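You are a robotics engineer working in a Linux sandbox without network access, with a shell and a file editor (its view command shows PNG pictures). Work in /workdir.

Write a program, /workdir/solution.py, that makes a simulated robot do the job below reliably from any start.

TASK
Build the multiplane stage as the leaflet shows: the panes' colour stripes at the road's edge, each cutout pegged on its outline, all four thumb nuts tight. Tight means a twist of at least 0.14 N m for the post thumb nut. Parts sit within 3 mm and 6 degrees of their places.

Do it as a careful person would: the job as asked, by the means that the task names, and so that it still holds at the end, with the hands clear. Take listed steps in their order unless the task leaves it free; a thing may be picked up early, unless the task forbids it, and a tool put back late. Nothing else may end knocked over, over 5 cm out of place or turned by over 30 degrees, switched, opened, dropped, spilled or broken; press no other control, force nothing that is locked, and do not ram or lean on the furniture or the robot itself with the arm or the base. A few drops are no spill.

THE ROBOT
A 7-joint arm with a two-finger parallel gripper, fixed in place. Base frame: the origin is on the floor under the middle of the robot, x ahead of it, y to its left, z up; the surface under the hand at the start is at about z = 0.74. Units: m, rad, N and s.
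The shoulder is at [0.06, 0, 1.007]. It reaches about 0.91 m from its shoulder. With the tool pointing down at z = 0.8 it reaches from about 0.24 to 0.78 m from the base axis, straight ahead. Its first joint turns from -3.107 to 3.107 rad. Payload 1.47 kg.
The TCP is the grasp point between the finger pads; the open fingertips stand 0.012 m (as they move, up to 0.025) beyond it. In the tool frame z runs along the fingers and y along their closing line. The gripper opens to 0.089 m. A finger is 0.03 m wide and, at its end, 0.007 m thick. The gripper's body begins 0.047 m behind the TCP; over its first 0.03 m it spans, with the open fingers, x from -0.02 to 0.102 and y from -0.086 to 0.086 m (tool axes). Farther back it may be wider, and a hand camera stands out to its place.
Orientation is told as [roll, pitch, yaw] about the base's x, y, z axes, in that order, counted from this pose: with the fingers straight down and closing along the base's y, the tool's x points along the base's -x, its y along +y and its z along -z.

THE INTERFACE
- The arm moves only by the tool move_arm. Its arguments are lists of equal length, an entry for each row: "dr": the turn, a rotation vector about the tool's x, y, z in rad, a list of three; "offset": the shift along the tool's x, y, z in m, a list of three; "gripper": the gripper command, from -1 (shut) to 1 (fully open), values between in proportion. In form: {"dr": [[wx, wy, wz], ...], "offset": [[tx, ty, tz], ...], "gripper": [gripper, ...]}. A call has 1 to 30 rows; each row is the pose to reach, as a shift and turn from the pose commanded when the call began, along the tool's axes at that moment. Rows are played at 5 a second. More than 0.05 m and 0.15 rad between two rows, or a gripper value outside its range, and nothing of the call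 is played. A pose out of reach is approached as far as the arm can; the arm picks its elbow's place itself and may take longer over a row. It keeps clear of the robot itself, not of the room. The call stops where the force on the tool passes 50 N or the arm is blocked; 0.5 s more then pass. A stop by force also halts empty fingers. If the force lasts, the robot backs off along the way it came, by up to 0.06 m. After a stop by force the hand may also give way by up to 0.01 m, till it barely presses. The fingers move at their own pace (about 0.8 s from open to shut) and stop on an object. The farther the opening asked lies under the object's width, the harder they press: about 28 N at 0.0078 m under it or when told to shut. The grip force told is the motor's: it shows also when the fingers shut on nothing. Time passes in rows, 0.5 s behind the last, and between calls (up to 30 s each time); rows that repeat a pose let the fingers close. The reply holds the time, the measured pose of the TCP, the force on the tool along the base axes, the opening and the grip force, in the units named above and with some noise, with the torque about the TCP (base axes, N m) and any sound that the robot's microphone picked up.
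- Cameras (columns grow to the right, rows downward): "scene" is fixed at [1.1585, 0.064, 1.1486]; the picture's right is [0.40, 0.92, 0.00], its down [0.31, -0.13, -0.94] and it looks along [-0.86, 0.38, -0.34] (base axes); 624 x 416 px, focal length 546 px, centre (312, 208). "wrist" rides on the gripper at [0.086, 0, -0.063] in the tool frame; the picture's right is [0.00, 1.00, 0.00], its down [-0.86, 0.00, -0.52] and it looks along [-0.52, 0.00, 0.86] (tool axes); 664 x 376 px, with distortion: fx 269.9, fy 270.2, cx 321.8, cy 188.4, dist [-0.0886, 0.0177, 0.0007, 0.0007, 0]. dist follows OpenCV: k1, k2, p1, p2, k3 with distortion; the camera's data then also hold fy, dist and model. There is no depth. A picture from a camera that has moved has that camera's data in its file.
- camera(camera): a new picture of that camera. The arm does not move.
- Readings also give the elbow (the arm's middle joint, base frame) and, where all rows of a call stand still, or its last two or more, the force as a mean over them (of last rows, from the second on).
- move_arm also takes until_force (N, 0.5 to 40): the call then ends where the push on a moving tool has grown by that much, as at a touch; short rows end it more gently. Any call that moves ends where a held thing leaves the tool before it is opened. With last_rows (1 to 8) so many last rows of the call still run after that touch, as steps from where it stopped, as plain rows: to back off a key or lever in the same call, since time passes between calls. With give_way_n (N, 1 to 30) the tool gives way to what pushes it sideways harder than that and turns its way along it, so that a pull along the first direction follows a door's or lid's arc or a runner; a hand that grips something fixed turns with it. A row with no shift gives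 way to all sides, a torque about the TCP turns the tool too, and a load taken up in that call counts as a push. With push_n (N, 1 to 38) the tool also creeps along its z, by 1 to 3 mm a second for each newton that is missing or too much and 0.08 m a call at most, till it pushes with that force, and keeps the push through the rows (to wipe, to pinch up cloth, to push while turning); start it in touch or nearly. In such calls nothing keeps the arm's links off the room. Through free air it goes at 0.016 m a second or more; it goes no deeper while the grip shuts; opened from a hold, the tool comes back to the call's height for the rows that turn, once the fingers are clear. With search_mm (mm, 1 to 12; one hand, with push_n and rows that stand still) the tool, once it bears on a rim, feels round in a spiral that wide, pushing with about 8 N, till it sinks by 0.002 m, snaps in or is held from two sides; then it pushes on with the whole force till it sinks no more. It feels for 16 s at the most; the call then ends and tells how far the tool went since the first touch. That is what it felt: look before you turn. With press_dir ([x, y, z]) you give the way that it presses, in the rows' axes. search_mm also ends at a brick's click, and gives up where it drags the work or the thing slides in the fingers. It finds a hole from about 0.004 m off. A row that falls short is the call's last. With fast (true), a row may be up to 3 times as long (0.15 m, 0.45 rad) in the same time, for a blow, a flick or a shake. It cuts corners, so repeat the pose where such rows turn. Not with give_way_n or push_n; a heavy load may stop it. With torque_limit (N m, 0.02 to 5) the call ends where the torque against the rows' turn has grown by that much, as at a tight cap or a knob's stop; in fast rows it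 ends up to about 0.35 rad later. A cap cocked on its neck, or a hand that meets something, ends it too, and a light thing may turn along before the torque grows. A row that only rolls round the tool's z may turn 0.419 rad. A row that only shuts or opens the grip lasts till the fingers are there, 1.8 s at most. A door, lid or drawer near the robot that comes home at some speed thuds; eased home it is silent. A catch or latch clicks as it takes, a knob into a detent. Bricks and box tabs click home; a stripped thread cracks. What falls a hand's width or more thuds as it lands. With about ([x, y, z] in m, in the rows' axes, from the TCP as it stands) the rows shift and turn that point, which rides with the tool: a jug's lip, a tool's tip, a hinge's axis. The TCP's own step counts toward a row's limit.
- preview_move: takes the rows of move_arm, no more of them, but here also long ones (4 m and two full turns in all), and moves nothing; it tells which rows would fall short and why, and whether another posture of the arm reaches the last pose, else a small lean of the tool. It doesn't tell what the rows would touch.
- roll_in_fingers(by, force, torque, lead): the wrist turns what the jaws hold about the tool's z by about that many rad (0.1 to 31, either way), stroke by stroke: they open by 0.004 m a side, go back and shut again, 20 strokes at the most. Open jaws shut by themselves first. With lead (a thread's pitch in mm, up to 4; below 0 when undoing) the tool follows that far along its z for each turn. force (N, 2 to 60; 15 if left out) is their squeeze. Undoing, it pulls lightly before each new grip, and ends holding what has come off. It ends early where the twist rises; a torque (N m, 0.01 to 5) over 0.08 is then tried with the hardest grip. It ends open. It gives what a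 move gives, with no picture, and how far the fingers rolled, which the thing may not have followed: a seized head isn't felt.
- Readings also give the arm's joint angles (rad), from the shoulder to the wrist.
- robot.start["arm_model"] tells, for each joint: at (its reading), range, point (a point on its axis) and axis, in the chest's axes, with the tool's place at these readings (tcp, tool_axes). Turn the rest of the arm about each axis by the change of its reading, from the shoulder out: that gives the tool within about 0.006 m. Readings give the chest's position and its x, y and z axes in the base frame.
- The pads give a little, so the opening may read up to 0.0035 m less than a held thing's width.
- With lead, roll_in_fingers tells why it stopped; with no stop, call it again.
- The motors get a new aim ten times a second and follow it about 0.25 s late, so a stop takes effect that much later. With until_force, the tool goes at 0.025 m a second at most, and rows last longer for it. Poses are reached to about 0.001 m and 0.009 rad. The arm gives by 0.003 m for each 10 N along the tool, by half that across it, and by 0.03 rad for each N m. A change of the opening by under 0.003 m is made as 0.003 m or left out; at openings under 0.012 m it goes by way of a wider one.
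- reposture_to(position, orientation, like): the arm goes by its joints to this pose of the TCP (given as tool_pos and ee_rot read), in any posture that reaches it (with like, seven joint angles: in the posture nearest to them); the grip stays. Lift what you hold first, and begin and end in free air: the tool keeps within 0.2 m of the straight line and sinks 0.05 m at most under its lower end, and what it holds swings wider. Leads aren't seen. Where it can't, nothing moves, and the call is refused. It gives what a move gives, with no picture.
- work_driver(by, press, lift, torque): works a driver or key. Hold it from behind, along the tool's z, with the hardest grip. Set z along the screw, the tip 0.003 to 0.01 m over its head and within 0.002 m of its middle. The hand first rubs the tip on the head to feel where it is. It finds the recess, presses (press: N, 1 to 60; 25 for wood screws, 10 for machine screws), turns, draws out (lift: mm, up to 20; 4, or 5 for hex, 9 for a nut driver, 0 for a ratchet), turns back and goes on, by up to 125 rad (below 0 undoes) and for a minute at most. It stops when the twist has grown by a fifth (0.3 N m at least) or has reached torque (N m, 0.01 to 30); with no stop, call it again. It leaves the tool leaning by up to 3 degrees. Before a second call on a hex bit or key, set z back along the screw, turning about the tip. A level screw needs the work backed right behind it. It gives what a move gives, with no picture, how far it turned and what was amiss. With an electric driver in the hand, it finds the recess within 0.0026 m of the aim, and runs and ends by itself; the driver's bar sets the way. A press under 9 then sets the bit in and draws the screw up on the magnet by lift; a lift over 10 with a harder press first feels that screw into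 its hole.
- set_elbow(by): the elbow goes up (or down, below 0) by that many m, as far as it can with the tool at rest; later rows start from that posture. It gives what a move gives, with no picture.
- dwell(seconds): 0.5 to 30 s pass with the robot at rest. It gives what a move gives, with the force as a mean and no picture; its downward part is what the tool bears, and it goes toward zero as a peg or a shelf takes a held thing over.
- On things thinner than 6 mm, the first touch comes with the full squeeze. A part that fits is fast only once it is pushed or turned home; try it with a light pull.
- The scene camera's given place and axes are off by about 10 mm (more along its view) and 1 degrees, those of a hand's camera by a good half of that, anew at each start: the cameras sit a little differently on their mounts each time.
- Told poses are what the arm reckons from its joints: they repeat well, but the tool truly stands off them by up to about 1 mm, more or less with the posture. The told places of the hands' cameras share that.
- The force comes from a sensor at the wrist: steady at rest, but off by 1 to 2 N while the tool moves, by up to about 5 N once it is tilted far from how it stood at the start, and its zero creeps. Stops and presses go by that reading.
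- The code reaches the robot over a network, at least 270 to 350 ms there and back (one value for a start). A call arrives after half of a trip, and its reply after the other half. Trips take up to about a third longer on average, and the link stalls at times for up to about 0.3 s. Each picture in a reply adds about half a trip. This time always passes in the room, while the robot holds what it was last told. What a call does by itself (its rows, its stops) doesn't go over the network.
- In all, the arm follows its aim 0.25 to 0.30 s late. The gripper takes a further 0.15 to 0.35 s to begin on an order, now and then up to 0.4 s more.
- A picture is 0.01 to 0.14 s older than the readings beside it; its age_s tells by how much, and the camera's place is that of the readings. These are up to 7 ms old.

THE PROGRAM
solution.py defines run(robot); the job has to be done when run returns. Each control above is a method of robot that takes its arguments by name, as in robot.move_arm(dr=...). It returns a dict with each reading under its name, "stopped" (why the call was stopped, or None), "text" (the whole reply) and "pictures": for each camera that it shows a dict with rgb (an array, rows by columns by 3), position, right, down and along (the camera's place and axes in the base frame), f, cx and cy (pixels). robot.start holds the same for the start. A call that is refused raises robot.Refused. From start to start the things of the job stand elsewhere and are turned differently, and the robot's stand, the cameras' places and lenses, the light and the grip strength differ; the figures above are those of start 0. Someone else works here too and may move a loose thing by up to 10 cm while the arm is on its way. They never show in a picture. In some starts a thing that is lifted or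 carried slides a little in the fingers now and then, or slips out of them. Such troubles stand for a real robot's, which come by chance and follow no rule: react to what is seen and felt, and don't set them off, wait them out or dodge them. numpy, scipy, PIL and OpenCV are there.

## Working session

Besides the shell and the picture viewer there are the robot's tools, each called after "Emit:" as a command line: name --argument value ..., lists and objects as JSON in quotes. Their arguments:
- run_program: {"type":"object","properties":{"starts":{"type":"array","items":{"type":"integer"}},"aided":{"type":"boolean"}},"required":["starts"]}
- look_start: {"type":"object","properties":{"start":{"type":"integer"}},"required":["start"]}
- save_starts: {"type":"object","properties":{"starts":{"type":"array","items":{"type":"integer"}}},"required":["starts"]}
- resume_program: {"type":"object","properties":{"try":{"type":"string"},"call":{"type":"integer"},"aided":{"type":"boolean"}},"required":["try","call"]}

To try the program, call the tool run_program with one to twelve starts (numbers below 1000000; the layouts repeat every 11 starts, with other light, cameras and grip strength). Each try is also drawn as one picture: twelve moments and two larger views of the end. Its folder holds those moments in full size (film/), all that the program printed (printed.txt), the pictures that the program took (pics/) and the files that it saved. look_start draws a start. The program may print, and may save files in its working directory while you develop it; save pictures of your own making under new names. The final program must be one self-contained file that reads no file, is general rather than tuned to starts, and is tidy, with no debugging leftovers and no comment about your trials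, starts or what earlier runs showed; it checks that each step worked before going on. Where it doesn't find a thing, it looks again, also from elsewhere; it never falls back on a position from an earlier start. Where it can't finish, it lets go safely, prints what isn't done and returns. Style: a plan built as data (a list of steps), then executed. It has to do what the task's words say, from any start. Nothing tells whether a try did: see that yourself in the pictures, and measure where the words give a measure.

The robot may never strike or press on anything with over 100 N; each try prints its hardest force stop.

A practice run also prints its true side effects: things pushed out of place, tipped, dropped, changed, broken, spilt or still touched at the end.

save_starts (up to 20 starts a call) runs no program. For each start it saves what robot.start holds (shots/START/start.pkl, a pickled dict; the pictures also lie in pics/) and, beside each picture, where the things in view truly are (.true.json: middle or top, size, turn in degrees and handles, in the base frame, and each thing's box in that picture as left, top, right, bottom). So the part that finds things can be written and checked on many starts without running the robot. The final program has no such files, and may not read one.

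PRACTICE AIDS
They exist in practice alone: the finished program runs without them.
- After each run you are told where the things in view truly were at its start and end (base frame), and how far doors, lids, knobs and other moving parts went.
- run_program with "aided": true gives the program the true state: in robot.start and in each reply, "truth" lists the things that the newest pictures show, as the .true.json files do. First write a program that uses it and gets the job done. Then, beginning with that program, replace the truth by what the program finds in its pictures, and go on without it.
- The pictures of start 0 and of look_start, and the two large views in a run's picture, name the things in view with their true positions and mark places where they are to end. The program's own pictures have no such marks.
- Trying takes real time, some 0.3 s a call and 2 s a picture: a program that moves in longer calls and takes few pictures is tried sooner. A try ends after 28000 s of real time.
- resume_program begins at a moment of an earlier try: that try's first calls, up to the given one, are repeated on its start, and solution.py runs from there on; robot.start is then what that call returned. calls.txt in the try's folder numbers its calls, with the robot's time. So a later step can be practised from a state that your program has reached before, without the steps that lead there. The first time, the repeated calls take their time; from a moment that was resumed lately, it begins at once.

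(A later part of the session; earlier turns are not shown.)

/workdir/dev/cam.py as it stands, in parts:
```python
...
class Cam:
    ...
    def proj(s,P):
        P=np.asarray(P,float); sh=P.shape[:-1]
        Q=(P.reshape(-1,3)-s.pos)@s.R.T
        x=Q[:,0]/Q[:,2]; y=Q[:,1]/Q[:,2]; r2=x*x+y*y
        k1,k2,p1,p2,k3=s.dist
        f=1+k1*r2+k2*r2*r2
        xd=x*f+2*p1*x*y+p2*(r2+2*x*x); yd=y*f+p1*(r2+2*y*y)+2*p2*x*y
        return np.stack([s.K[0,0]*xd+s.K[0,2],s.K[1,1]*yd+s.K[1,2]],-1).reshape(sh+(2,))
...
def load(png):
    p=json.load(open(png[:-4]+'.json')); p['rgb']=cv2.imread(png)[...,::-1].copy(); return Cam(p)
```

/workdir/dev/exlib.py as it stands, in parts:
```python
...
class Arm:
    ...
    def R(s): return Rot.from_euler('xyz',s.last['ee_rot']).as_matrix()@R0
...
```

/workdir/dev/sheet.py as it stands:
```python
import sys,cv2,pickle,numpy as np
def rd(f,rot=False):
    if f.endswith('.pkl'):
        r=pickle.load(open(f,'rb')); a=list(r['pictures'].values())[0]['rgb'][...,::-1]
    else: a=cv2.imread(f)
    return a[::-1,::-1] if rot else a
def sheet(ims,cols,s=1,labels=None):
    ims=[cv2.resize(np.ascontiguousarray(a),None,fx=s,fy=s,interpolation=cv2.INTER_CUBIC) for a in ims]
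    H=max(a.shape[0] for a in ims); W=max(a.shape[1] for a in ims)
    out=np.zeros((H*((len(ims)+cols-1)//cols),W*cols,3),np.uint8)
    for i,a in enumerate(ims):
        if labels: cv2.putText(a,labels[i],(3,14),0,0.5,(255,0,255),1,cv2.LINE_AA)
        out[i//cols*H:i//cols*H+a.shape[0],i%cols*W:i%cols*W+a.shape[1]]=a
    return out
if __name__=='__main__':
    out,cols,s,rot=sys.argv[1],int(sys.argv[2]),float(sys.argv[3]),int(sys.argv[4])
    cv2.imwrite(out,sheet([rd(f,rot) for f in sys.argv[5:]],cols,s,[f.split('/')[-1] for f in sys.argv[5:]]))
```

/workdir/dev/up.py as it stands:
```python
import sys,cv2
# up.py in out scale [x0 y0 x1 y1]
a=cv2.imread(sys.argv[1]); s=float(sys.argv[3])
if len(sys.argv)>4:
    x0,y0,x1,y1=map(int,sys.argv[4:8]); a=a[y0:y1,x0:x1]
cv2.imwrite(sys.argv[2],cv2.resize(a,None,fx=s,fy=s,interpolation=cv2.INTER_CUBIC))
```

```bash
cd /workdir; cut -c1-210 runs/*start4/printed.txt
```

```text
go [0.55 0.   1.  ] -> [ 0.5495 -0.0007  0.9996] [0.0, 0.002, 3.14] F [0.0, 0.1, 0.1] op 0.089 None t 6.5 q [0.597, 0.056, -0.613, 1.894, 0.035, 1.203, -0.026]
go [0.6387 0.     0.9017] -> [0.6384 0.0007 0.9027] [0.0, 0.545, -3.138] F [0.1, 0.0, -0.1] op 0.089 None t 8.7 q [0.56, 0.218, -0.529, 2.239, 0.417, 0.182, -0.319]
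go [0.6332 0.     0.8769] -> [ 0.6336 -0.0004  0.8765] [0.002, 0.256, 3.14] F [0.0, 0.1, 0.0] op 0.089 None t 11.2 q [0.548, 0.344, -0.576, 2.023, 0.319, 0.59, -0.218]
go [0.654 0.    0.907] -> [0.6538 0.0005 0.9067] [-0.002, 0.002, 3.138] F [0.1, 0.2, -0.1] op 0.089 None t 13.4 q [0.442, 0.529, -0.557, 1.585, 0.304, 1.112, -0.185]
go [ 0.68  -0.006  0.907] -> [ 0.6799 -0.0058  0.907 ] [0.0, 0.0, -1.569] F [0.1, 0.1, 0.0] op 0.089 None t 17.7 q [0.194, 0.576, -0.272, 1.44, 0.161, 1.147, -1.676]
go [ 0.68   -0.0513  0.8766] -> [ 0.6806 -0.0512  0.8777] [0.007, 0.435, -1.564] F [0.1, -0.1, 0.1] op 0.089 None t 20.3 q [-0.141, 0.682, -0.122, 1.365, 0.529, 1.251, -2.025]
go [0.68  0.006 0.907] -> [0.6798 0.0054 0.9077] [-0.002, -0.004, 1.571] F [0.1, 0.0, -0.1] op 0.089 None t 28.2 q [0.59, 0.723, -0.834, 1.421, 0.548, 1.237, 1.272]
go [0.68   0.0513 0.8766] -> [0.6802 0.0514 0.876 ] [-0.002, 0.441, 1.569] F [0.2, 0.2, -0.4] op 0.089 None t 30.9 q [0.848, 0.92, -0.955, 1.375, 0.288, 1.194, 1.576]
go [0.6767 0.0067 0.8997] -> [0.6768 0.0067 0.8993] [0.002, 0.095, 0.787] F [0.3, 0.2, -0.1] op 0.089 None t 34.5 q [0.658, 0.859, -0.99, 1.33, 0.625, 1.363, 2.039]
go [ 0.6767 -0.0067  0.8997] -> [ 0.6768 -0.0069  0.8997] [0.003, 0.087, -0.784] F [0.0, 0.1, 0.0] op 0.089 None t 44.1 q [0.073, 0.616, -0.148, 1.37, 0.157, 1.227, -2.466]
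go [0.6206 0.02   0.8814] -> [0.621  0.0202 0.8812] [-0.002, -0.26, 3.142] F [0.2, 0.1, -0.1] op 0.089 None t 50.8 q [0.414, 0.668, -0.536, 1.408, 0.311, 1.417, -0.155]
go [0.55 0.   1.  ] -> [0.5495 0.0012 1.0002] [0.002, 0.0, 3.14] F [0.1, 0.1, -0.3] op 0.089 None t 53.1 q [0.663, 0.059, -0.677, 1.89, 0.038, 1.206, -0.023]
go [0.559 0.07  0.887] -> [0.5586 0.0695 0.8872] [0.002, -0.002, 3.14] F [0.2, 0.0, 0.2] op 0.089 None t 54.7 q [0.688, 0.239, -0.579, 2.028, 0.161, 0.922, 0.024]
go [0.559 0.07  0.837] -> [0.5591 0.0691 0.8368] [0.002, -0.002, 3.138] F [0.0, 0.2, 0.1] op 0.089 None t 56.5 q [0.653, 0.33, -0.541, 2.073, 0.234, 0.798, -0.024]
go [0.5862 0.035  0.858 ] -> [0.5862 0.035  0.8586] [-0.002, 0.178, -3.133] F [0.2, 0.0, 0.0] op 0.089 None t 58.4 q [0.62, 0.262, -0.562, 2.15, 0.227, 0.6, -0.101]
go [0.5862 0.035  0.808 ] -> [0.5866 0.0357 0.8074] [-0.002, 0.173, 3.135] F [0.2, 0.0, -0.2] op 0.089 None t 60.2 q [0.607, 0.386, -0.534, 2.164, 0.37, 0.496, -0.183]
go [0.5937 0.07   0.8466] -> [0.5937 0.0707 0.847 ] [0.002, 0.438, -3.138] F [0.1, -0.2, -0.1] op 0.089 None t 62.1 q [0.761, 0.26, -0.583, 2.34, 0.302, 0.162, -0.066]
go [0.5937 0.07   0.7966] -> [0.5933 0.0694 0.7962] [0.002, 0.437, -3.138] F [0.0, 0.0, -0.1] op 0.089 None t 63.9 q [0.55, 0.379, -0.337, 2.332, 0.464, 0.03, -0.204]
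go [0.55 0.   0.95] -> [ 0.55   -0.0005  0.9505] [-0.003, 0.0, 3.14] F [0.1, 0.2, -0.2] op 0.089 None t 66.2 q [0.677, 0.106, -0.703, 1.991, 0.084, 1.07, -0.063]
settle
go [0.66 0.07 0.9 ] -> [0.66   0.0708 0.8999] [0.003, 0.0, 3.142] F [0.0, 0.0, 0.1] op 0.089 None t 68.6 q [0.555, 0.581, -0.567, 1.532, 0.328, 1.127, -0.08]
dwell [0.66, 0.0707, 0.8998] [0.003, 0.0, 3.142] F [0.0, 0.0, 0.1] T [0.0, 0.0, 0.0] op 0.089 0.0 None 69.8
dwell [0.66, 0.0707, 0.8998] [0.003, 0.0, 3.142] F [0.1, 0.0, 0.1] T [0.0, 0.01, 0.0] op 0.089 0.0 None 71.1
dwell [0.66, 0.0707, 0.8998] [0.003, 0.0, 3.142] F [0.1, 0.0, 0.0] T [0.01, 0.01, 0.0] op 0.089 0.0 None 72.4
clock: 72.4
tool_pos: [0.66, 0.0707, 0.8998]
ee_rot: [0.003, 0.0, 3.142]
ft_force: [0.1, 0.0, 0.0]
mean force: [0.05, 0.0, 0.03]
ft_torque: [0.01, 0.01, 0.0]
opening: 0.089
grasp_force: 0.0
joint angles: [0.555, 0.581, -0.567, 1.532, 0.328, 1.127, -0.08]
elbow: [0.2429, 0.0801, 1.2278]
chest position: [0.0, -0.0002, 1.0069]
chest axes: [[1.0, 0.0, 0.0], [0.0, 1.0, 0.0], [0.0, 0.0, 1.0]]
(0.0002, 0, 0) [0.6596, 0.0713, 0.8979] [0.003, -0.004, -3.141] F [0.1, 0.6, -0.1] T [-0.05, 0.01, 0.0] op 0.089 0.0 None 74.2
(0.0002, 0, 0) [0.6603, 0.0703, 0.8992] [0.003, 0.0, 3.142] F [0.1, 0.0, -0.1] T [0.02, 0.01, 0.01] op 0.089 0.2 None 75.3
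(0.0002, 0, 0) [0.6603, 0.0703, 0.8991] [0.003, 0.0, 3.142] F [0.0, -0.1, -0.1] T [0.03, 0.0, 0.01] op 0.089 0.0 None 76.3
(0.0002, 0, 0) [0.6612, 0.0708, 0.8988] [0.003, -0.002, 3.142] F [0.1, -0.1, 0.0] T [0.02, 0.01, 0.0] op 0.089 0.0 None 77.3
(-0.0002, 0, 0) [0.6612, 0.0707, 0.8989] [0.003, 0.0, 3.142] F [0.2, 0.0, 0.1] T [0.0, 0.02, 0.0] op 0.089 0.1 None 78.4
(-0.0002, 0, 0) [0.6612, 0.0707, 0.8989] [0.003, 0.0, 3.142] F [0.0, 0.0, 0.1] T [0.01, 0.0, 0.0] op 0.089 0.0 None 79.4
(-0.0002, 0, 0) [0.6603, 0.0701, 0.899] [0.003, 0.0, 3.142] F [0.1, 0.0, 0.1] T [0.01, 0.01, 0.01] op 0.089 0.1 None 80.4
(-0.0002, 0, 0) [0.6603, 0.0702, 0.8989] [0.003, -0.002, 3.142] F [0.1, -0.1, 0.1] T [0.03, 0.02, 0.01] op 0.089 0.1 None 81.5
(0, 0.0003, 0) [0.6603, 0.0702, 0.899] [0.003, 0.0, 3.142] F [0.1, -0.1, 0.2] T [0.03, 0.01, 0.01] op 0.089 0.1 None 82.5
(0, 0.0003, 0) [0.6603, 0.0702, 0.899] [0.003, 0.0, 3.142] F [0.1, -0.1, 0.1] T [0.02, 0.01, 0.01] op 0.089 0.1 None 83.5
(0, 0.0003, 0) [0.6604, 0.0717, 0.8991] [0.003, -0.002, 3.142] F [0.1, -0.1, 0.1] T [0.02, 0.0, 0.01] op 0.089 0.0 None 84.5
(0, -0.0003, 0) [0.6604, 0.0715, 0.8991] [0.003, 0.0, 3.142] F [0.1, -0.2, 0.3] T [0.04, 0.01, 0.01] op 0.089 0.0 None 85.6
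(0, -0.0003, 0) [0.6603, 0.0701, 0.8989] [0.003, 0.0, 3.142] F [0.2, 0.0, 0.2] T [0.01, 0.02, 0.01] op 0.089 0.0 None 86.6
(0, -0.0003, 0) [0.6603, 0.0702, 0.8988] [0.003, 0.0, 3.142] F [0.2, -0.1, 0.0] T [0.01, 0.02, 0.0] op 0.089 0.0 None 87.6
(0, 0, -0.005) [0.6606, 0.0702, 0.8941] [0.003, -0.002, 3.142] F [-0.1, -0.2, -0.1] T [0.04, -0.02, 0.01] op 0.089 0.0 None 88.7
(0, 0, -0.005) [0.6602, 0.0704, 0.8889] [0.003, -0.002, 3.142] F [0.1, 0.0, 0.1] T [0.01, 0.0, 0.01] op 0.089 0.0 None 89.7
(0, 0, -0.005) [0.6603, 0.0702, 0.8841] [0.003, 0.0, 3.142] F [0.3, -0.1, 0.2] T [0.02, 0.04, 0.0] op 0.089 0.1 None 90.7
(0, 0, 0.015) [0.6599, 0.0702, 0.8992] [0.003, -0.002, 3.142] F [0.2, -0.1, -0.2] T [0.01, 0.02, 0.0] op 0.089 0.0 None 91.7
(0, 0, 0.002) [0.6601, 0.0705, 0.8993] [0.003, 0.0, 3.142] F [0.2, 0.0, -0.1] T [0.01, 0.02, 0.0] op 0.089 0.1 None 92.7
(0, 0, 0.002) [0.6601, 0.0705, 0.8993] [0.003, 0.0, 3.142] F [0.2, 0.0, -0.2] T [0.01, 0.03, 0.0] op 0.089 0.0 None 93.8
(0, 0, 0.002) [0.6601, 0.0705, 0.8993] [0.003, 0.0, 3.142] F [0.2, -0.1, -0.3] T [0.01, 0.04, 0.0] op 0.089 0.0 None 94.8
(0, 0, 0.002) [0.6601, 0.0704, 0.8993] [0.003, 0.0, -3.133] F [0.1, -0.1, 0.0] T [0.02, 0.02, 0.0] op 0.089 0.0 None 95.8
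(0, 0, -0.002) [0.6601, 0.0705, 0.8993] [0.003, 0.0, -3.133] F [0.1, -0.1, 0.0] T [0.03, 0.01, 0.0] op 0.089 0.2 None 96.9
(0, 0, -0.002) [0.6601, 0.0704, 0.8993] [0.003, 0.0, -3.133] F [0.2, -0.1, 0.0] T [0.02, 0.03, 0.0] op 0.089 0.0 None 97.9
(0, 0, -0.002) [0.6601, 0.0705, 0.8993] [0.004, 0.0, 3.141] F [0.2, -0.2, -0.1] T [0.03, 0.02, 0.0] op 0.089 0.0 None 98.9
(0, 0, -0.002) [0.6601, 0.0705, 0.8993] [0.004, 0.0, 3.141] F [0.2, -0.2, -0.1] T [0.02, 0.02, 0.0] op 0.089 0.1 None 99.9
g 0.5 [0.6601, 0.0705, 0.8993] [0.004, 0.0, 3.141] F [0.1, -0.2, -0.1] T [0.03, 0.01, 0.01] op 0.0669 0.0 None 102.0
g 0 [0.6601, 0.0704, 0.8993] [0.004, 0.0, 3.141] F [0.1, -0.2, 0.0] T [0.03, 0.01, 0.01] op 0.0448 0.0 None 104.0
g -0.25 [0.6601, 0.0705, 0.8993] [0.004, 0.0, 3.141] F [0.0, -0.1, -0.1] T [0.02, 0.0, 0.0] op 0.0326 0.1 None 105.8
g -0.5 [0.6601, 0.0705, 0.8993] [0.004, 0.0, 3.141] F [0.1, -0.2, -0.1] T [0.03, 0.0, 0.0] op 0.0221 0.1 None 107.7
g -0.6 [0.6601, 0.0705, 0.8993] [0.004, 0.0, 3.141] F [0.0, 0.0, -0.1] T [0.01, 0.0, 0.0] op 0.0179 0.1 None 109.5
g -0.7 [0.6601, 0.0704, 0.8993] [0.004, 0.0, 3.141] F [0.1, -0.2, -0.1] T [0.03, 0.01, 0.01] op 0.0128 0.1 None 111.3
g -0.8 [0.6601, 0.0704, 0.8993] [0.004, 0.0, 3.141] F [0.1, -0.1, -0.1] T [0.03, 0.01, 0.0] op 0.008 0.1 None 113.0
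g -1 [0.6601, 0.0705, 0.8993] [0.004, 0.0, 3.141] F [0.1, -0.2, -0.1] T [0.04, 0.01, 0.0] op 0.0 22.5 None 114.8
g -0.5 [0.6601, 0.0704, 0.8993] [0.004, 0.0, 3.141] F [0.1, -0.1, -0.1] T [0.02, 0.02, 0.0] op 0.0221 0.0 None 116.6
g -0.45 [0.6601, 0.0705, 0.8993] [0.004, 0.0, 3.141] F [0.1, -0.1, -0.2] T [0.03, 0.0, 0.01] op 0.025 0.1 None 118.0
g -0.4 [0.6601, 0.0704, 0.8993] [0.004, 0.0, 3.141] F [0.0, -0.1, -0.1] T [0.03, 0.0, 0.0] op 0.025 0.1 None 119.5
go [ 0.59 -0.12  0.92] -> [ 0.5903 -0.1201  0.9199] [-0.003, -0.003, 3.14] F [0.0, -0.1, 0.0] op 0.0 None t 121.9 q [0.421, 0.374, -0.735, 1.805, 0.284, 1.075, -0.415]
go [ 0.57  -0.125  0.8  ] -> [ 0.57   -0.1253  0.7998] [0.003, -0.002, 3.14] F [0.1, -0.2, 0.2] op 0.0 None t 123.5 q [0.349, 0.504, -0.628, 1.997, 0.415, 0.771, -0.524]
touch -1 [0.57, -0.1248, 0.7731] [0.003, 0.0, 3.14] F [-0.2, -0.1, 0.5] T [0.02, -0.02, 0.01] op 0.0 22.4 stopped in row 11: the force on the tool changed by as much as was asked; the commanded pose now lies on
  dwell [0.5701, -0.1247, 0.7731] [0.003, 0.0, 3.14] F [-0.1, 0.0, 0.2] T [0.02, -0.02, 0.01] op 0.0 22.5 None 128.8
go [ 0.5701 -0.1247  0.7831] -> [ 0.5703 -0.1248  0.7833] [0.003, 0.0, 3.14] F [0.0, -0.2, -0.1] op 0.0198 None t 130.6 q [0.326, 0.538, -0.599, 1.998, 0.44, 0.735, -0.538]
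touch -0.55 [0.5705, -0.1254, 0.7741] [0.001, 0.0, 3.14] F [-0.2, 0.0, 0.7] T [0.02, -0.02, 0.01] op 0.0198 0.1 stopped in row 5: the force on the tool changed by as much as was asked; the commanded pose now li
  dwell [0.5705, -0.1253, 0.7741] [0.003, 0.0, 3.14] F [0.0, -0.1, 0.2] T [0.01, -0.01, 0.0] op 0.0198 0.0 None 134.2
clock: 134.2
tool_pos: [0.5705, -0.1253, 0.7741]
ee_rot: [0.003, 0.0, 3.14]
ft_force: [0.0, -0.1, 0.2]
mean force: [0.0, -0.08, 0.24]
ft_torque: [0.01, -0.01, 0.0]
opening: 0.0198
grasp_force: 0.0
joint angles: [0.314, 0.555, -0.583, 1.998, 0.454, 0.717, -0.548]
elbow: [0.251, 0.0321, 1.2331]
chest position: [0.0, -0.0002, 1.0069]
chest axes: [[1.0, 0.0, 0.0], [0.0, 1.0, 0.0], [0.0, 0.0, 1.0]]
go [ 0.5705 -0.1253  0.8741] -> [ 0.5698 -0.1249  0.8744] [0.003, 0.0, 3.14] F [0.1, -0.2, -0.3] op 0.0198 None t 135.8 q [0.387, 0.358, -0.682, 1.951, 0.276, 0.925, -0.431]
go [0.473 0.01  0.88 ] -> [0.4725 0.009  0.8795] [-0.002, -0.002, -3.136] F [0.3, -0.2, 0.0] op 0.0579 None t 138.1 q [0.648, -0.08, -0.623, 2.384, -0.061, 0.824, 0.061]
go [0.473 0.01  0.8  ] -> [0.4741 0.0098 0.8003] [-0.003, 0.0, 3.14] F [0.1, 0.0, 0.1] op 0.0579 None t 139.9 q [0.628, 0.143, -0.595, 2.445, 0.152, 0.583, -0.086]
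go [0.473 0.01  0.781] -> [0.4727 0.01   0.7812] [0.003, 0.002, 3.14] F [0.0, 0.0, 0.1] op 0.0579 None t 141.3 q [0.614, 0.197, -0.569, 2.457, 0.206, 0.525, -0.122]
grip [0.4727, 0.01, 0.7813] [0.003, 0.002, 3.14] F [0.0, 0.0, 0.3] T [0.0, 0.0, 0.01] op 0.0358 28.3 None 143.8
go [0.473 0.01  0.82 ] -> [0.473  0.0102 0.8199] [0.003, 0.002, 3.14] F [0.1, -0.2, -0.4] op 0.0358 None t 145.0 q [0.642, 0.077, -0.613, 2.442, 0.068, 0.635, -0.023]
go [0.4  0.15 1.05] -> [0.3996 0.1497 1.0503] [0.002, -0.002, 3.14] F [0.1, -0.2, -0.1] op 0.0358 None t 147.8 q [0.799, -0.387, -0.319, 2.162, -0.122, 1.353, 0.532]
{'position': array([0.0035, 0.6627, 1.2065]), 'right': array([-0.8122, -0.5834,  0.    ]), 'down': array([-0.2371,  0.3302, -0.9137]), 'along': array([ 0.533 , -0.7421, -0.4065]), 'f': 566.9, 'cx': 312.0, 'cy':
go [0.1308 0.4855 1.2036] -> [0.1297 0.4835 1.2046] [-0.002, 0.0, -3.136] F [-0.1, -0.1, -0.2] op 0.0358 None t 151.5 q [1.155, 0.18, 0.333, 1.133, -0.061, 1.836, 1.463]
go [0.0961 0.5338 1.2112] -> [0.0965 0.5337 1.2113] [-0.003, -0.002, 3.138] F [0.1, 0.2, -0.2] op 0.0358 None t 153.8 q [1.332, 0.487, 0.361, 0.665, -0.182, 2.009, 1.58]
go [0.0961 0.5338 1.2112] -> [0.0962 0.5335 1.2111] [-0.002, -0.002, -2.351] F [-0.1, -0.1, 0.0] op 0.0358 None t 156.9 q [1.29, 0.501, 0.463, 0.656, -0.237, 2.019, 0.808]
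go [0.0961 0.5338 1.2112] -> [0.0961 0.5342 1.2114] [0.003, 0.0, -1.577] F [0.1, -0.2, 0.0] op 0.0358 None t 159.9 q [1.267, 0.525, 0.555, 0.627, -0.305, 2.039, 0.054]
```

```bash
cd /workdir
python3 dev/sheet.py tmp/a.png 2 1.4 0 runs/004_start4/{c10,c11,c12,h2,s1,s3}.pkl; grep touch runs/004_start4/printed.txt | cut -c100-600
```

```text
0 22.4 stopped in row 11: the force on the tool changed by as much as was asked; the commanded pose now lies on the row's line, as far along as the tool got 127.0
p 0.0198 0.1 stopped in row 5: the force on the tool changed by as much as was asked; the commanded pose now lies on the row's line, as far along as the tool got 132.4
```

View /workdir/tmp/a.png

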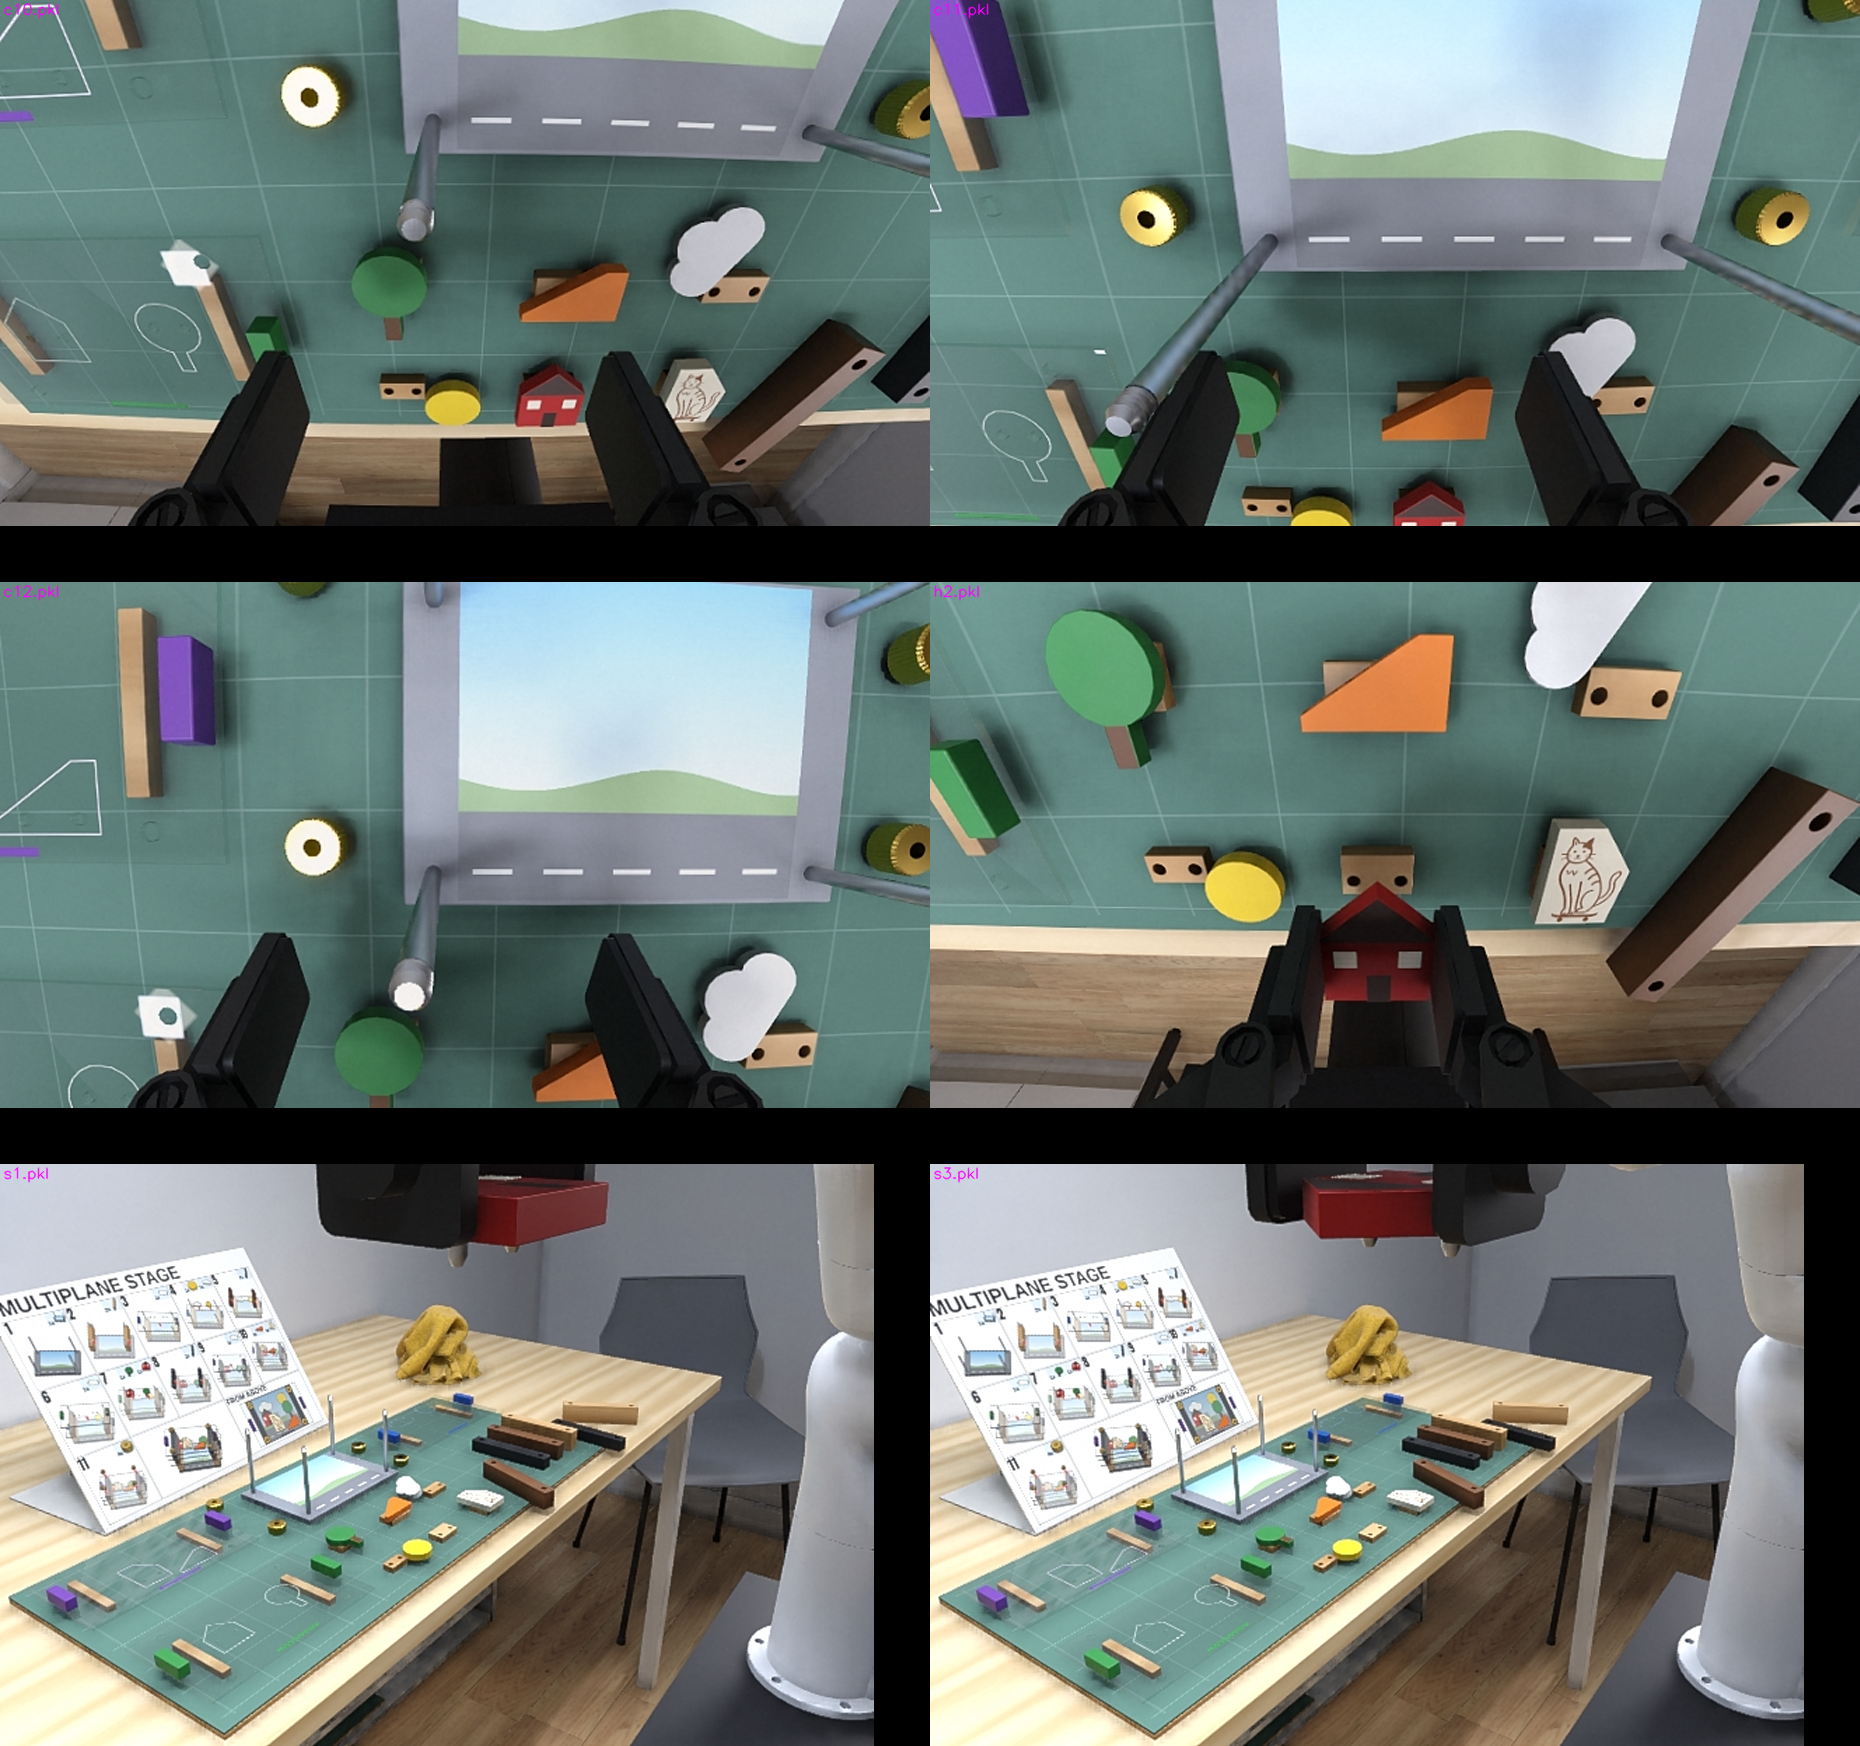

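```bash
cd /workdir; cat > dev/ba.py <<'E'
# offline hand-eye by planar photometric/feature bundle adjustment
import sys,pickle,glob; sys.path.insert(0,'dev')
from cam import *
from scipy.spatial.transform import Rotation as Rot
from scipy.optimize import least_squares
np.set_printoptions(precision=5,suppress=True,linewidth=150)
def ld(f): return Cam(pickle.load(open(f,'rb'))['pictures']['wrist'])
def corr(c,x):
    import copy; d=copy.copy(c)
    d.pos=c.pos+c.R.T@x[:3]; d.R=Rot.from_rotvec(x[3:6]).as_matrix().T@c.R
    return d
def rect(c,z,cx,cy,w,h,res,yaw=0):
    u,v=np.meshgrid((np.arange(int(w/res))+.5)*res-w/2,h/2-(np.arange(int(h/res))+.5)*res)
    X=cx+u*np.cos(yaw)-v*np.sin(yaw); Y=cy+u*np.sin(yaw)+v*np.cos(yaw)
    P=np.stack([X,Y,0*X+z],-1); uv=c.proj(P).astype(np.float32)
    Q=(P-c.pos)@c.R.T; bad=(Q[...,2]<0.01)|(np.hypot(Q[...,0],Q[...,1])>1.75*Q[...,2]); uv[bad]=-9
    return cv2.remap(c.rgb,uv[...,0],uv[...,1],cv2.INTER_CUBIC)
def grid(im,w,h,res,step=0.01):
    im=np.ascontiguousarray(im[...,::-1])
    for k in range(-50,51):
        x=int(round((k*step+w/2)/res)); y=int(round((h/2-k*step)/res))
        if 0<=x<im.shape[1]: cv2.line(im,(x,0),(x,8),(255,0,255),1); cv2.putText(im,str(int(round(k*step*1000))),(x-8,20),0,0.35,(255,0,255),1)
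        if 0<=y<im.shape[0]: cv2.line(im,(0,y),(8,y),(255,0,255),1); cv2.putText(im,str(int(round(k*step*1000))),(10,y+4),0,0.35,(255,0,255),1)
    return im
if __name__=='__main__':
    c=ld('runs/003_start0/v2.pkl')
    cv2.imwrite('tmp/a.png',grid(rect(c,0.757,0.30,0.53,0.22,0.15,0.0002),0.22,0.15,0.0002))
E
python3 dev/ba.py
```

```text
(no output)
```

View /workdir/tmp/a.png

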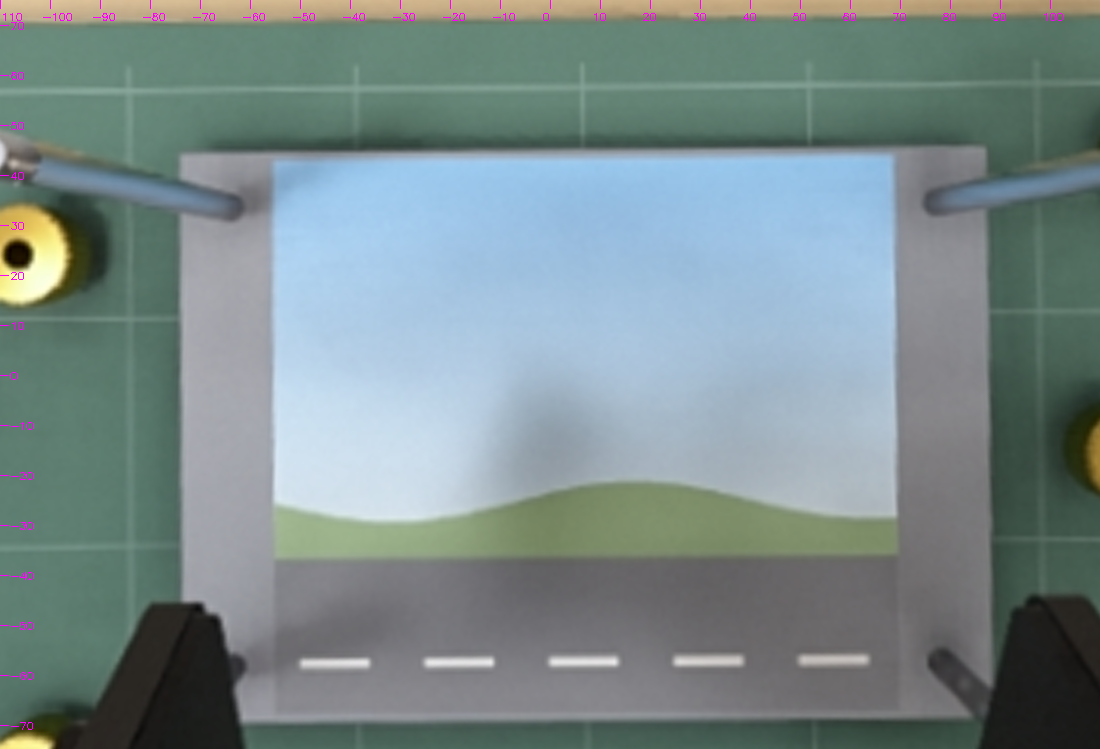

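```bash
cd /workdir; python3 - <<'E'
import sys,pickle,glob; sys.path.insert(0,'dev')
from ba import *
R0=np.diag([-1.,1,-1])
def mount(c,r):
    R=Rot.from_euler('xyz',r['ee_rot']).as_matrix()@R0
    return np.r_[R.T@(c.pos-r['tool_pos'])*1000,Rot.from_matrix(R.T@c.R.T).as_rotvec()]
for i in range(11):
    s=pickle.load(open(f'shots/{i}/start.pkl','rb')); print(i,mount(Cam(s['pictures']['wrist']),s), s['pictures']['wrist']['f'], s['pictures']['wrist']['cx'])
for d,pat in (('runs/003_start0','v*'),('runs/004_start4','c?')):
    M=[]
    for f in sorted(glob.glob(f'{d}/{pat}.pkl')):
        r=pickle.load(open(f,'rb')); M.append(mount(Cam(r['pictures']['wrist']),r['readings']))
    M=np.array(M); print(M.mean(0),M.std(0))
print(Rot.from_rotvec(M.mean(0)[3:]).as_matrix())
E
```

```text
0 [ 87.1      -0.4     -62.7      -0.42692  -0.4247    1.52869] 269.9 321.8
1 [ 87.        0.3     -62.8      -0.42532  -0.42557   1.5295 ] 269.9 321.8
2 [ 85.72543   0.4     -62.62867  -0.42645  -0.42745   1.52756] 269.9 321.8
3 [ 85.7       0.      -63.       -0.42447  -0.42623   1.52792] 269.9 321.8
4 [ 86.97505  -0.2258  -62.87408  -0.4247   -0.42447   1.52798] 269.9 321.8
5 [ 85.90163   0.7282  -62.6      -0.42621  -0.42594   1.52757] 269.9 321.8
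6 [ 85.5      -0.1     -63.       -0.42567  -0.42946   1.52758] 269.9 321.8
7 [ 85.8       0.8     -63.1      -0.42563  -0.42605   1.52957] 269.9 321.8
8 [ 85.57346  -0.04486 -63.27149  -0.42497  -0.42574   1.52581] 269.9 321.8
9 [ 86.8      -0.6     -63.1      -0.4249   -0.42696   1.52918] 269.9 321.8
10 [ 85.52435  -0.56686 -62.62807  -0.42804  -0.42705   1.52977] 269.9 321.8
[ 86.02895  -0.99356 -62.9333   -0.42432  -0.42502   1.52863] [0.29444 0.32272 0.26928 0.00073 0.00052 0.00081]
[ 85.98879   0.10582 -62.97764  -0.42619  -0.42592   1.52802] [0.71511 0.66435 0.19328 0.00083 0.00135 0.00071]
[[ 0.00049 -0.85579 -0.51732]
 [ 1.       0.00039  0.00029]
 [-0.00004 -0.51732  0.85579]]
```

```bash
cd /workdir; python3 - <<'E'
import sys,pickle,glob; sys.path.insert(0,'dev')
from ba import *
np.set_printoptions(precision=2)
R0=np.diag([-1.,1,-1])
a=np.arcsin(0.5173); M=np.array([[0,-np.cos(a),-np.sin(a)],[1,0,0],[0,-np.sin(a),np.cos(a)]])
def off(c,r):
    R=c.R.T@M.T
    Rt=Rot.from_euler('xyz',r['ee_rot']).as_matrix()@R0
    return (c.pos-R@[0.086,0,-0.063]-r['tool_pos'])*1000, Rot.from_matrix(R@Rt.T).as_rotvec()*1000, np.array(r['tool_pos'])
for i in range(11):
    s=pickle.load(open(f'shots/{i}/start.pkl','rb')); print(i,*off(Cam(s['pictures']['wrist']),s))
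for d,pat in (('runs/003_start0','v*'),('runs/004_start4','[ch]*')):
    print(d)
    for f in sorted(glob.glob(f'{d}/{pat}.pkl')):
        r=pickle.load(open(f,'rb')); print(f[-8:],*off(Cam(r['pictures']['wrist']),r['readings']))
E
```

```text
0 [-1.12 -0.29 -0.33] [1.39 0.33 0.22] [0.03 0.5  1.02]
1 [-1.05  0.23 -0.27] [ 0.09  0.86 -0.9 ] [0.48 0.01 1.06]
2 [ 0.35  0.4  -0.27] [-0.8  -1.2   0.53] [0.4  0.35 1.04]
3 [ 0.25 -0.05 -0.07] [-1.25  0.86  0.37] [-0.01  0.36  1.04]
4 [-1.09 -0.16 -0.29] [-0.08  1.83  0.79] [0.42 0.2  1.03]
5 [ 0.11  0.8  -0.39] [-0.07 -0.09  0.91] [0.24 0.33 1.09]
6 [ 0.62 -0.26  0.17] [-2.46 -1.97 -0.08] [0.45 0.12 1.03]
7 [0.18 0.71 0.07] [ 0.02  0.36 -1.06] [0.21 0.38 1.02]
8 [0.38 0.1  0.21] [-1.21  0.69  2.53] [ 0.46 -0.07  1.08]
9 [-0.81 -0.75  0.08] [-1.07  0.22 -0.99] [0.29 0.22 1.  ]
10 [ 0.58 -0.62 -0.22] [ 1.01 -1.79 -1.34] [0.25 0.46 1.01]
runs/003_start0
0/v0.pkl [-1.64  0.38  0.15] [1.49 0.57 0.5 ] [0.3  0.49 0.9 ]
0/v1.pkl [-1.1   0.36  0.61] [ 0.74 -0.37 -1.41] [0.3  0.51 0.94]
/v10.pkl [-0.93  0.37 -0.08] [1.82 1.31 0.96] [0.04 0.5  0.83]
/v11.pkl [-0.77  0.07 -0.26] [1.04 0.07 0.23] [0.05 0.32 0.83]
0/v2.pkl [-1.04 -0.2  -0.38] [2.27 0.36 1.16] [0.3  0.5  0.86]
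0/v3.pkl [-0.85  0.43 -0.31] [ 1.43  0.29 -0.71] [0.21 0.34 0.79]
0/v4.pkl [-0.83 -0.03 -0.17] [ 2.08  0.92 -0.28] [0.29 0.34 0.79]
0/v5.pkl [-1.25  0.64 -0.08] [ 1.82 -0.43 -0.12] [0.37 0.33 0.79]
0/v6.pkl [-1.37  0.22 -0.34] [2.72 0.13 0.78] [0.56 0.35 0.85]
0/v7.pkl [-0.9   0.29 -0.01] [1.8  0.21 1.53] [0.56 0.49 0.83]
0/v8.pkl [-1.12 -0.22 -0.61] [ 1.71  0.11 -0.81] [0.56 0.51 0.92]
0/v9.pkl [-0.46  0.23 -0.55] [ 2.31  1.62 -0.02] [0.3  0.48 0.97]
runs/004_start4
4/c0.pkl [-0.98  0.08 -0.12] [0.3  1.01 0.11] [0.64 0.   0.9 ]
4/c1.pkl [-1.   -0.1  -0.08] [-0.27  0.66  0.94] [ 0.63 -0.    0.88]
/c10.pkl [-0.57 -0.12  0.23] [0.37 0.64 1.46] [0.56 0.07 0.84]
/c11.pkl [-0.94 -0.13  0.2 ] [0.42 0.89 1.04] [0.59 0.04 0.81]
/c12.pkl [-0.76  0.   -0.02] [0.87 1.12 1.32] [0.59 0.07 0.8 ]
4/c2.pkl [-0.9  -0.26  0.07] [0.12 0.48 1.16] [0.65 0.   0.91]
4/c3.pkl [-0.93  0.5   0.  ] [-0.    1.09  0.97] [ 0.68 -0.01  0.91]
4/c4.pkl [-0.69  0.2  -0.14] [-0.65  0.61 -0.48] [ 0.68 -0.05  0.88]
4/c5.pkl [-1.09 -0.24 -0.09] [-1.53  1.08  0.4 ] [0.68 0.01 0.91]
4/c6.pkl [-1.36 -0.4   0.28] [-0.81  2.19 -0.64] [0.68 0.05 0.88]
4/c7.pkl [-1.25 -0.23 -0.08] [-0.07  0.01  1.43] [0.68 0.01 0.9 ]
4/c8.pkl [-1.14  0.34 -0.19] [1.1  1.67 0.99] [ 0.68 -0.01  0.9 ]
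4/c9.pkl [-0.78 -0.24  0.01] [ 0.21  1.86 -0.7 ] [0.62 0.02 0.88]
osed.pkl [-0.91 -0.08 -0.25] [ 0.25 -0.25  0.45] [ 0.57 -0.13  0.8 ]
4/h0.pkl [-0.63 -0.43 -0.22] [0.08 0.11 0.9 ] [0.47 0.01 0.88]
4/h1.pkl [-0.73 -0.23  0.11] [-0.47  0.96  0.51] [0.47 0.01 0.78]
4/h2.pkl [-0.63 -0.04 -0.09] [-0.3   0.92  0.79] [0.47 0.01 0.82]
```

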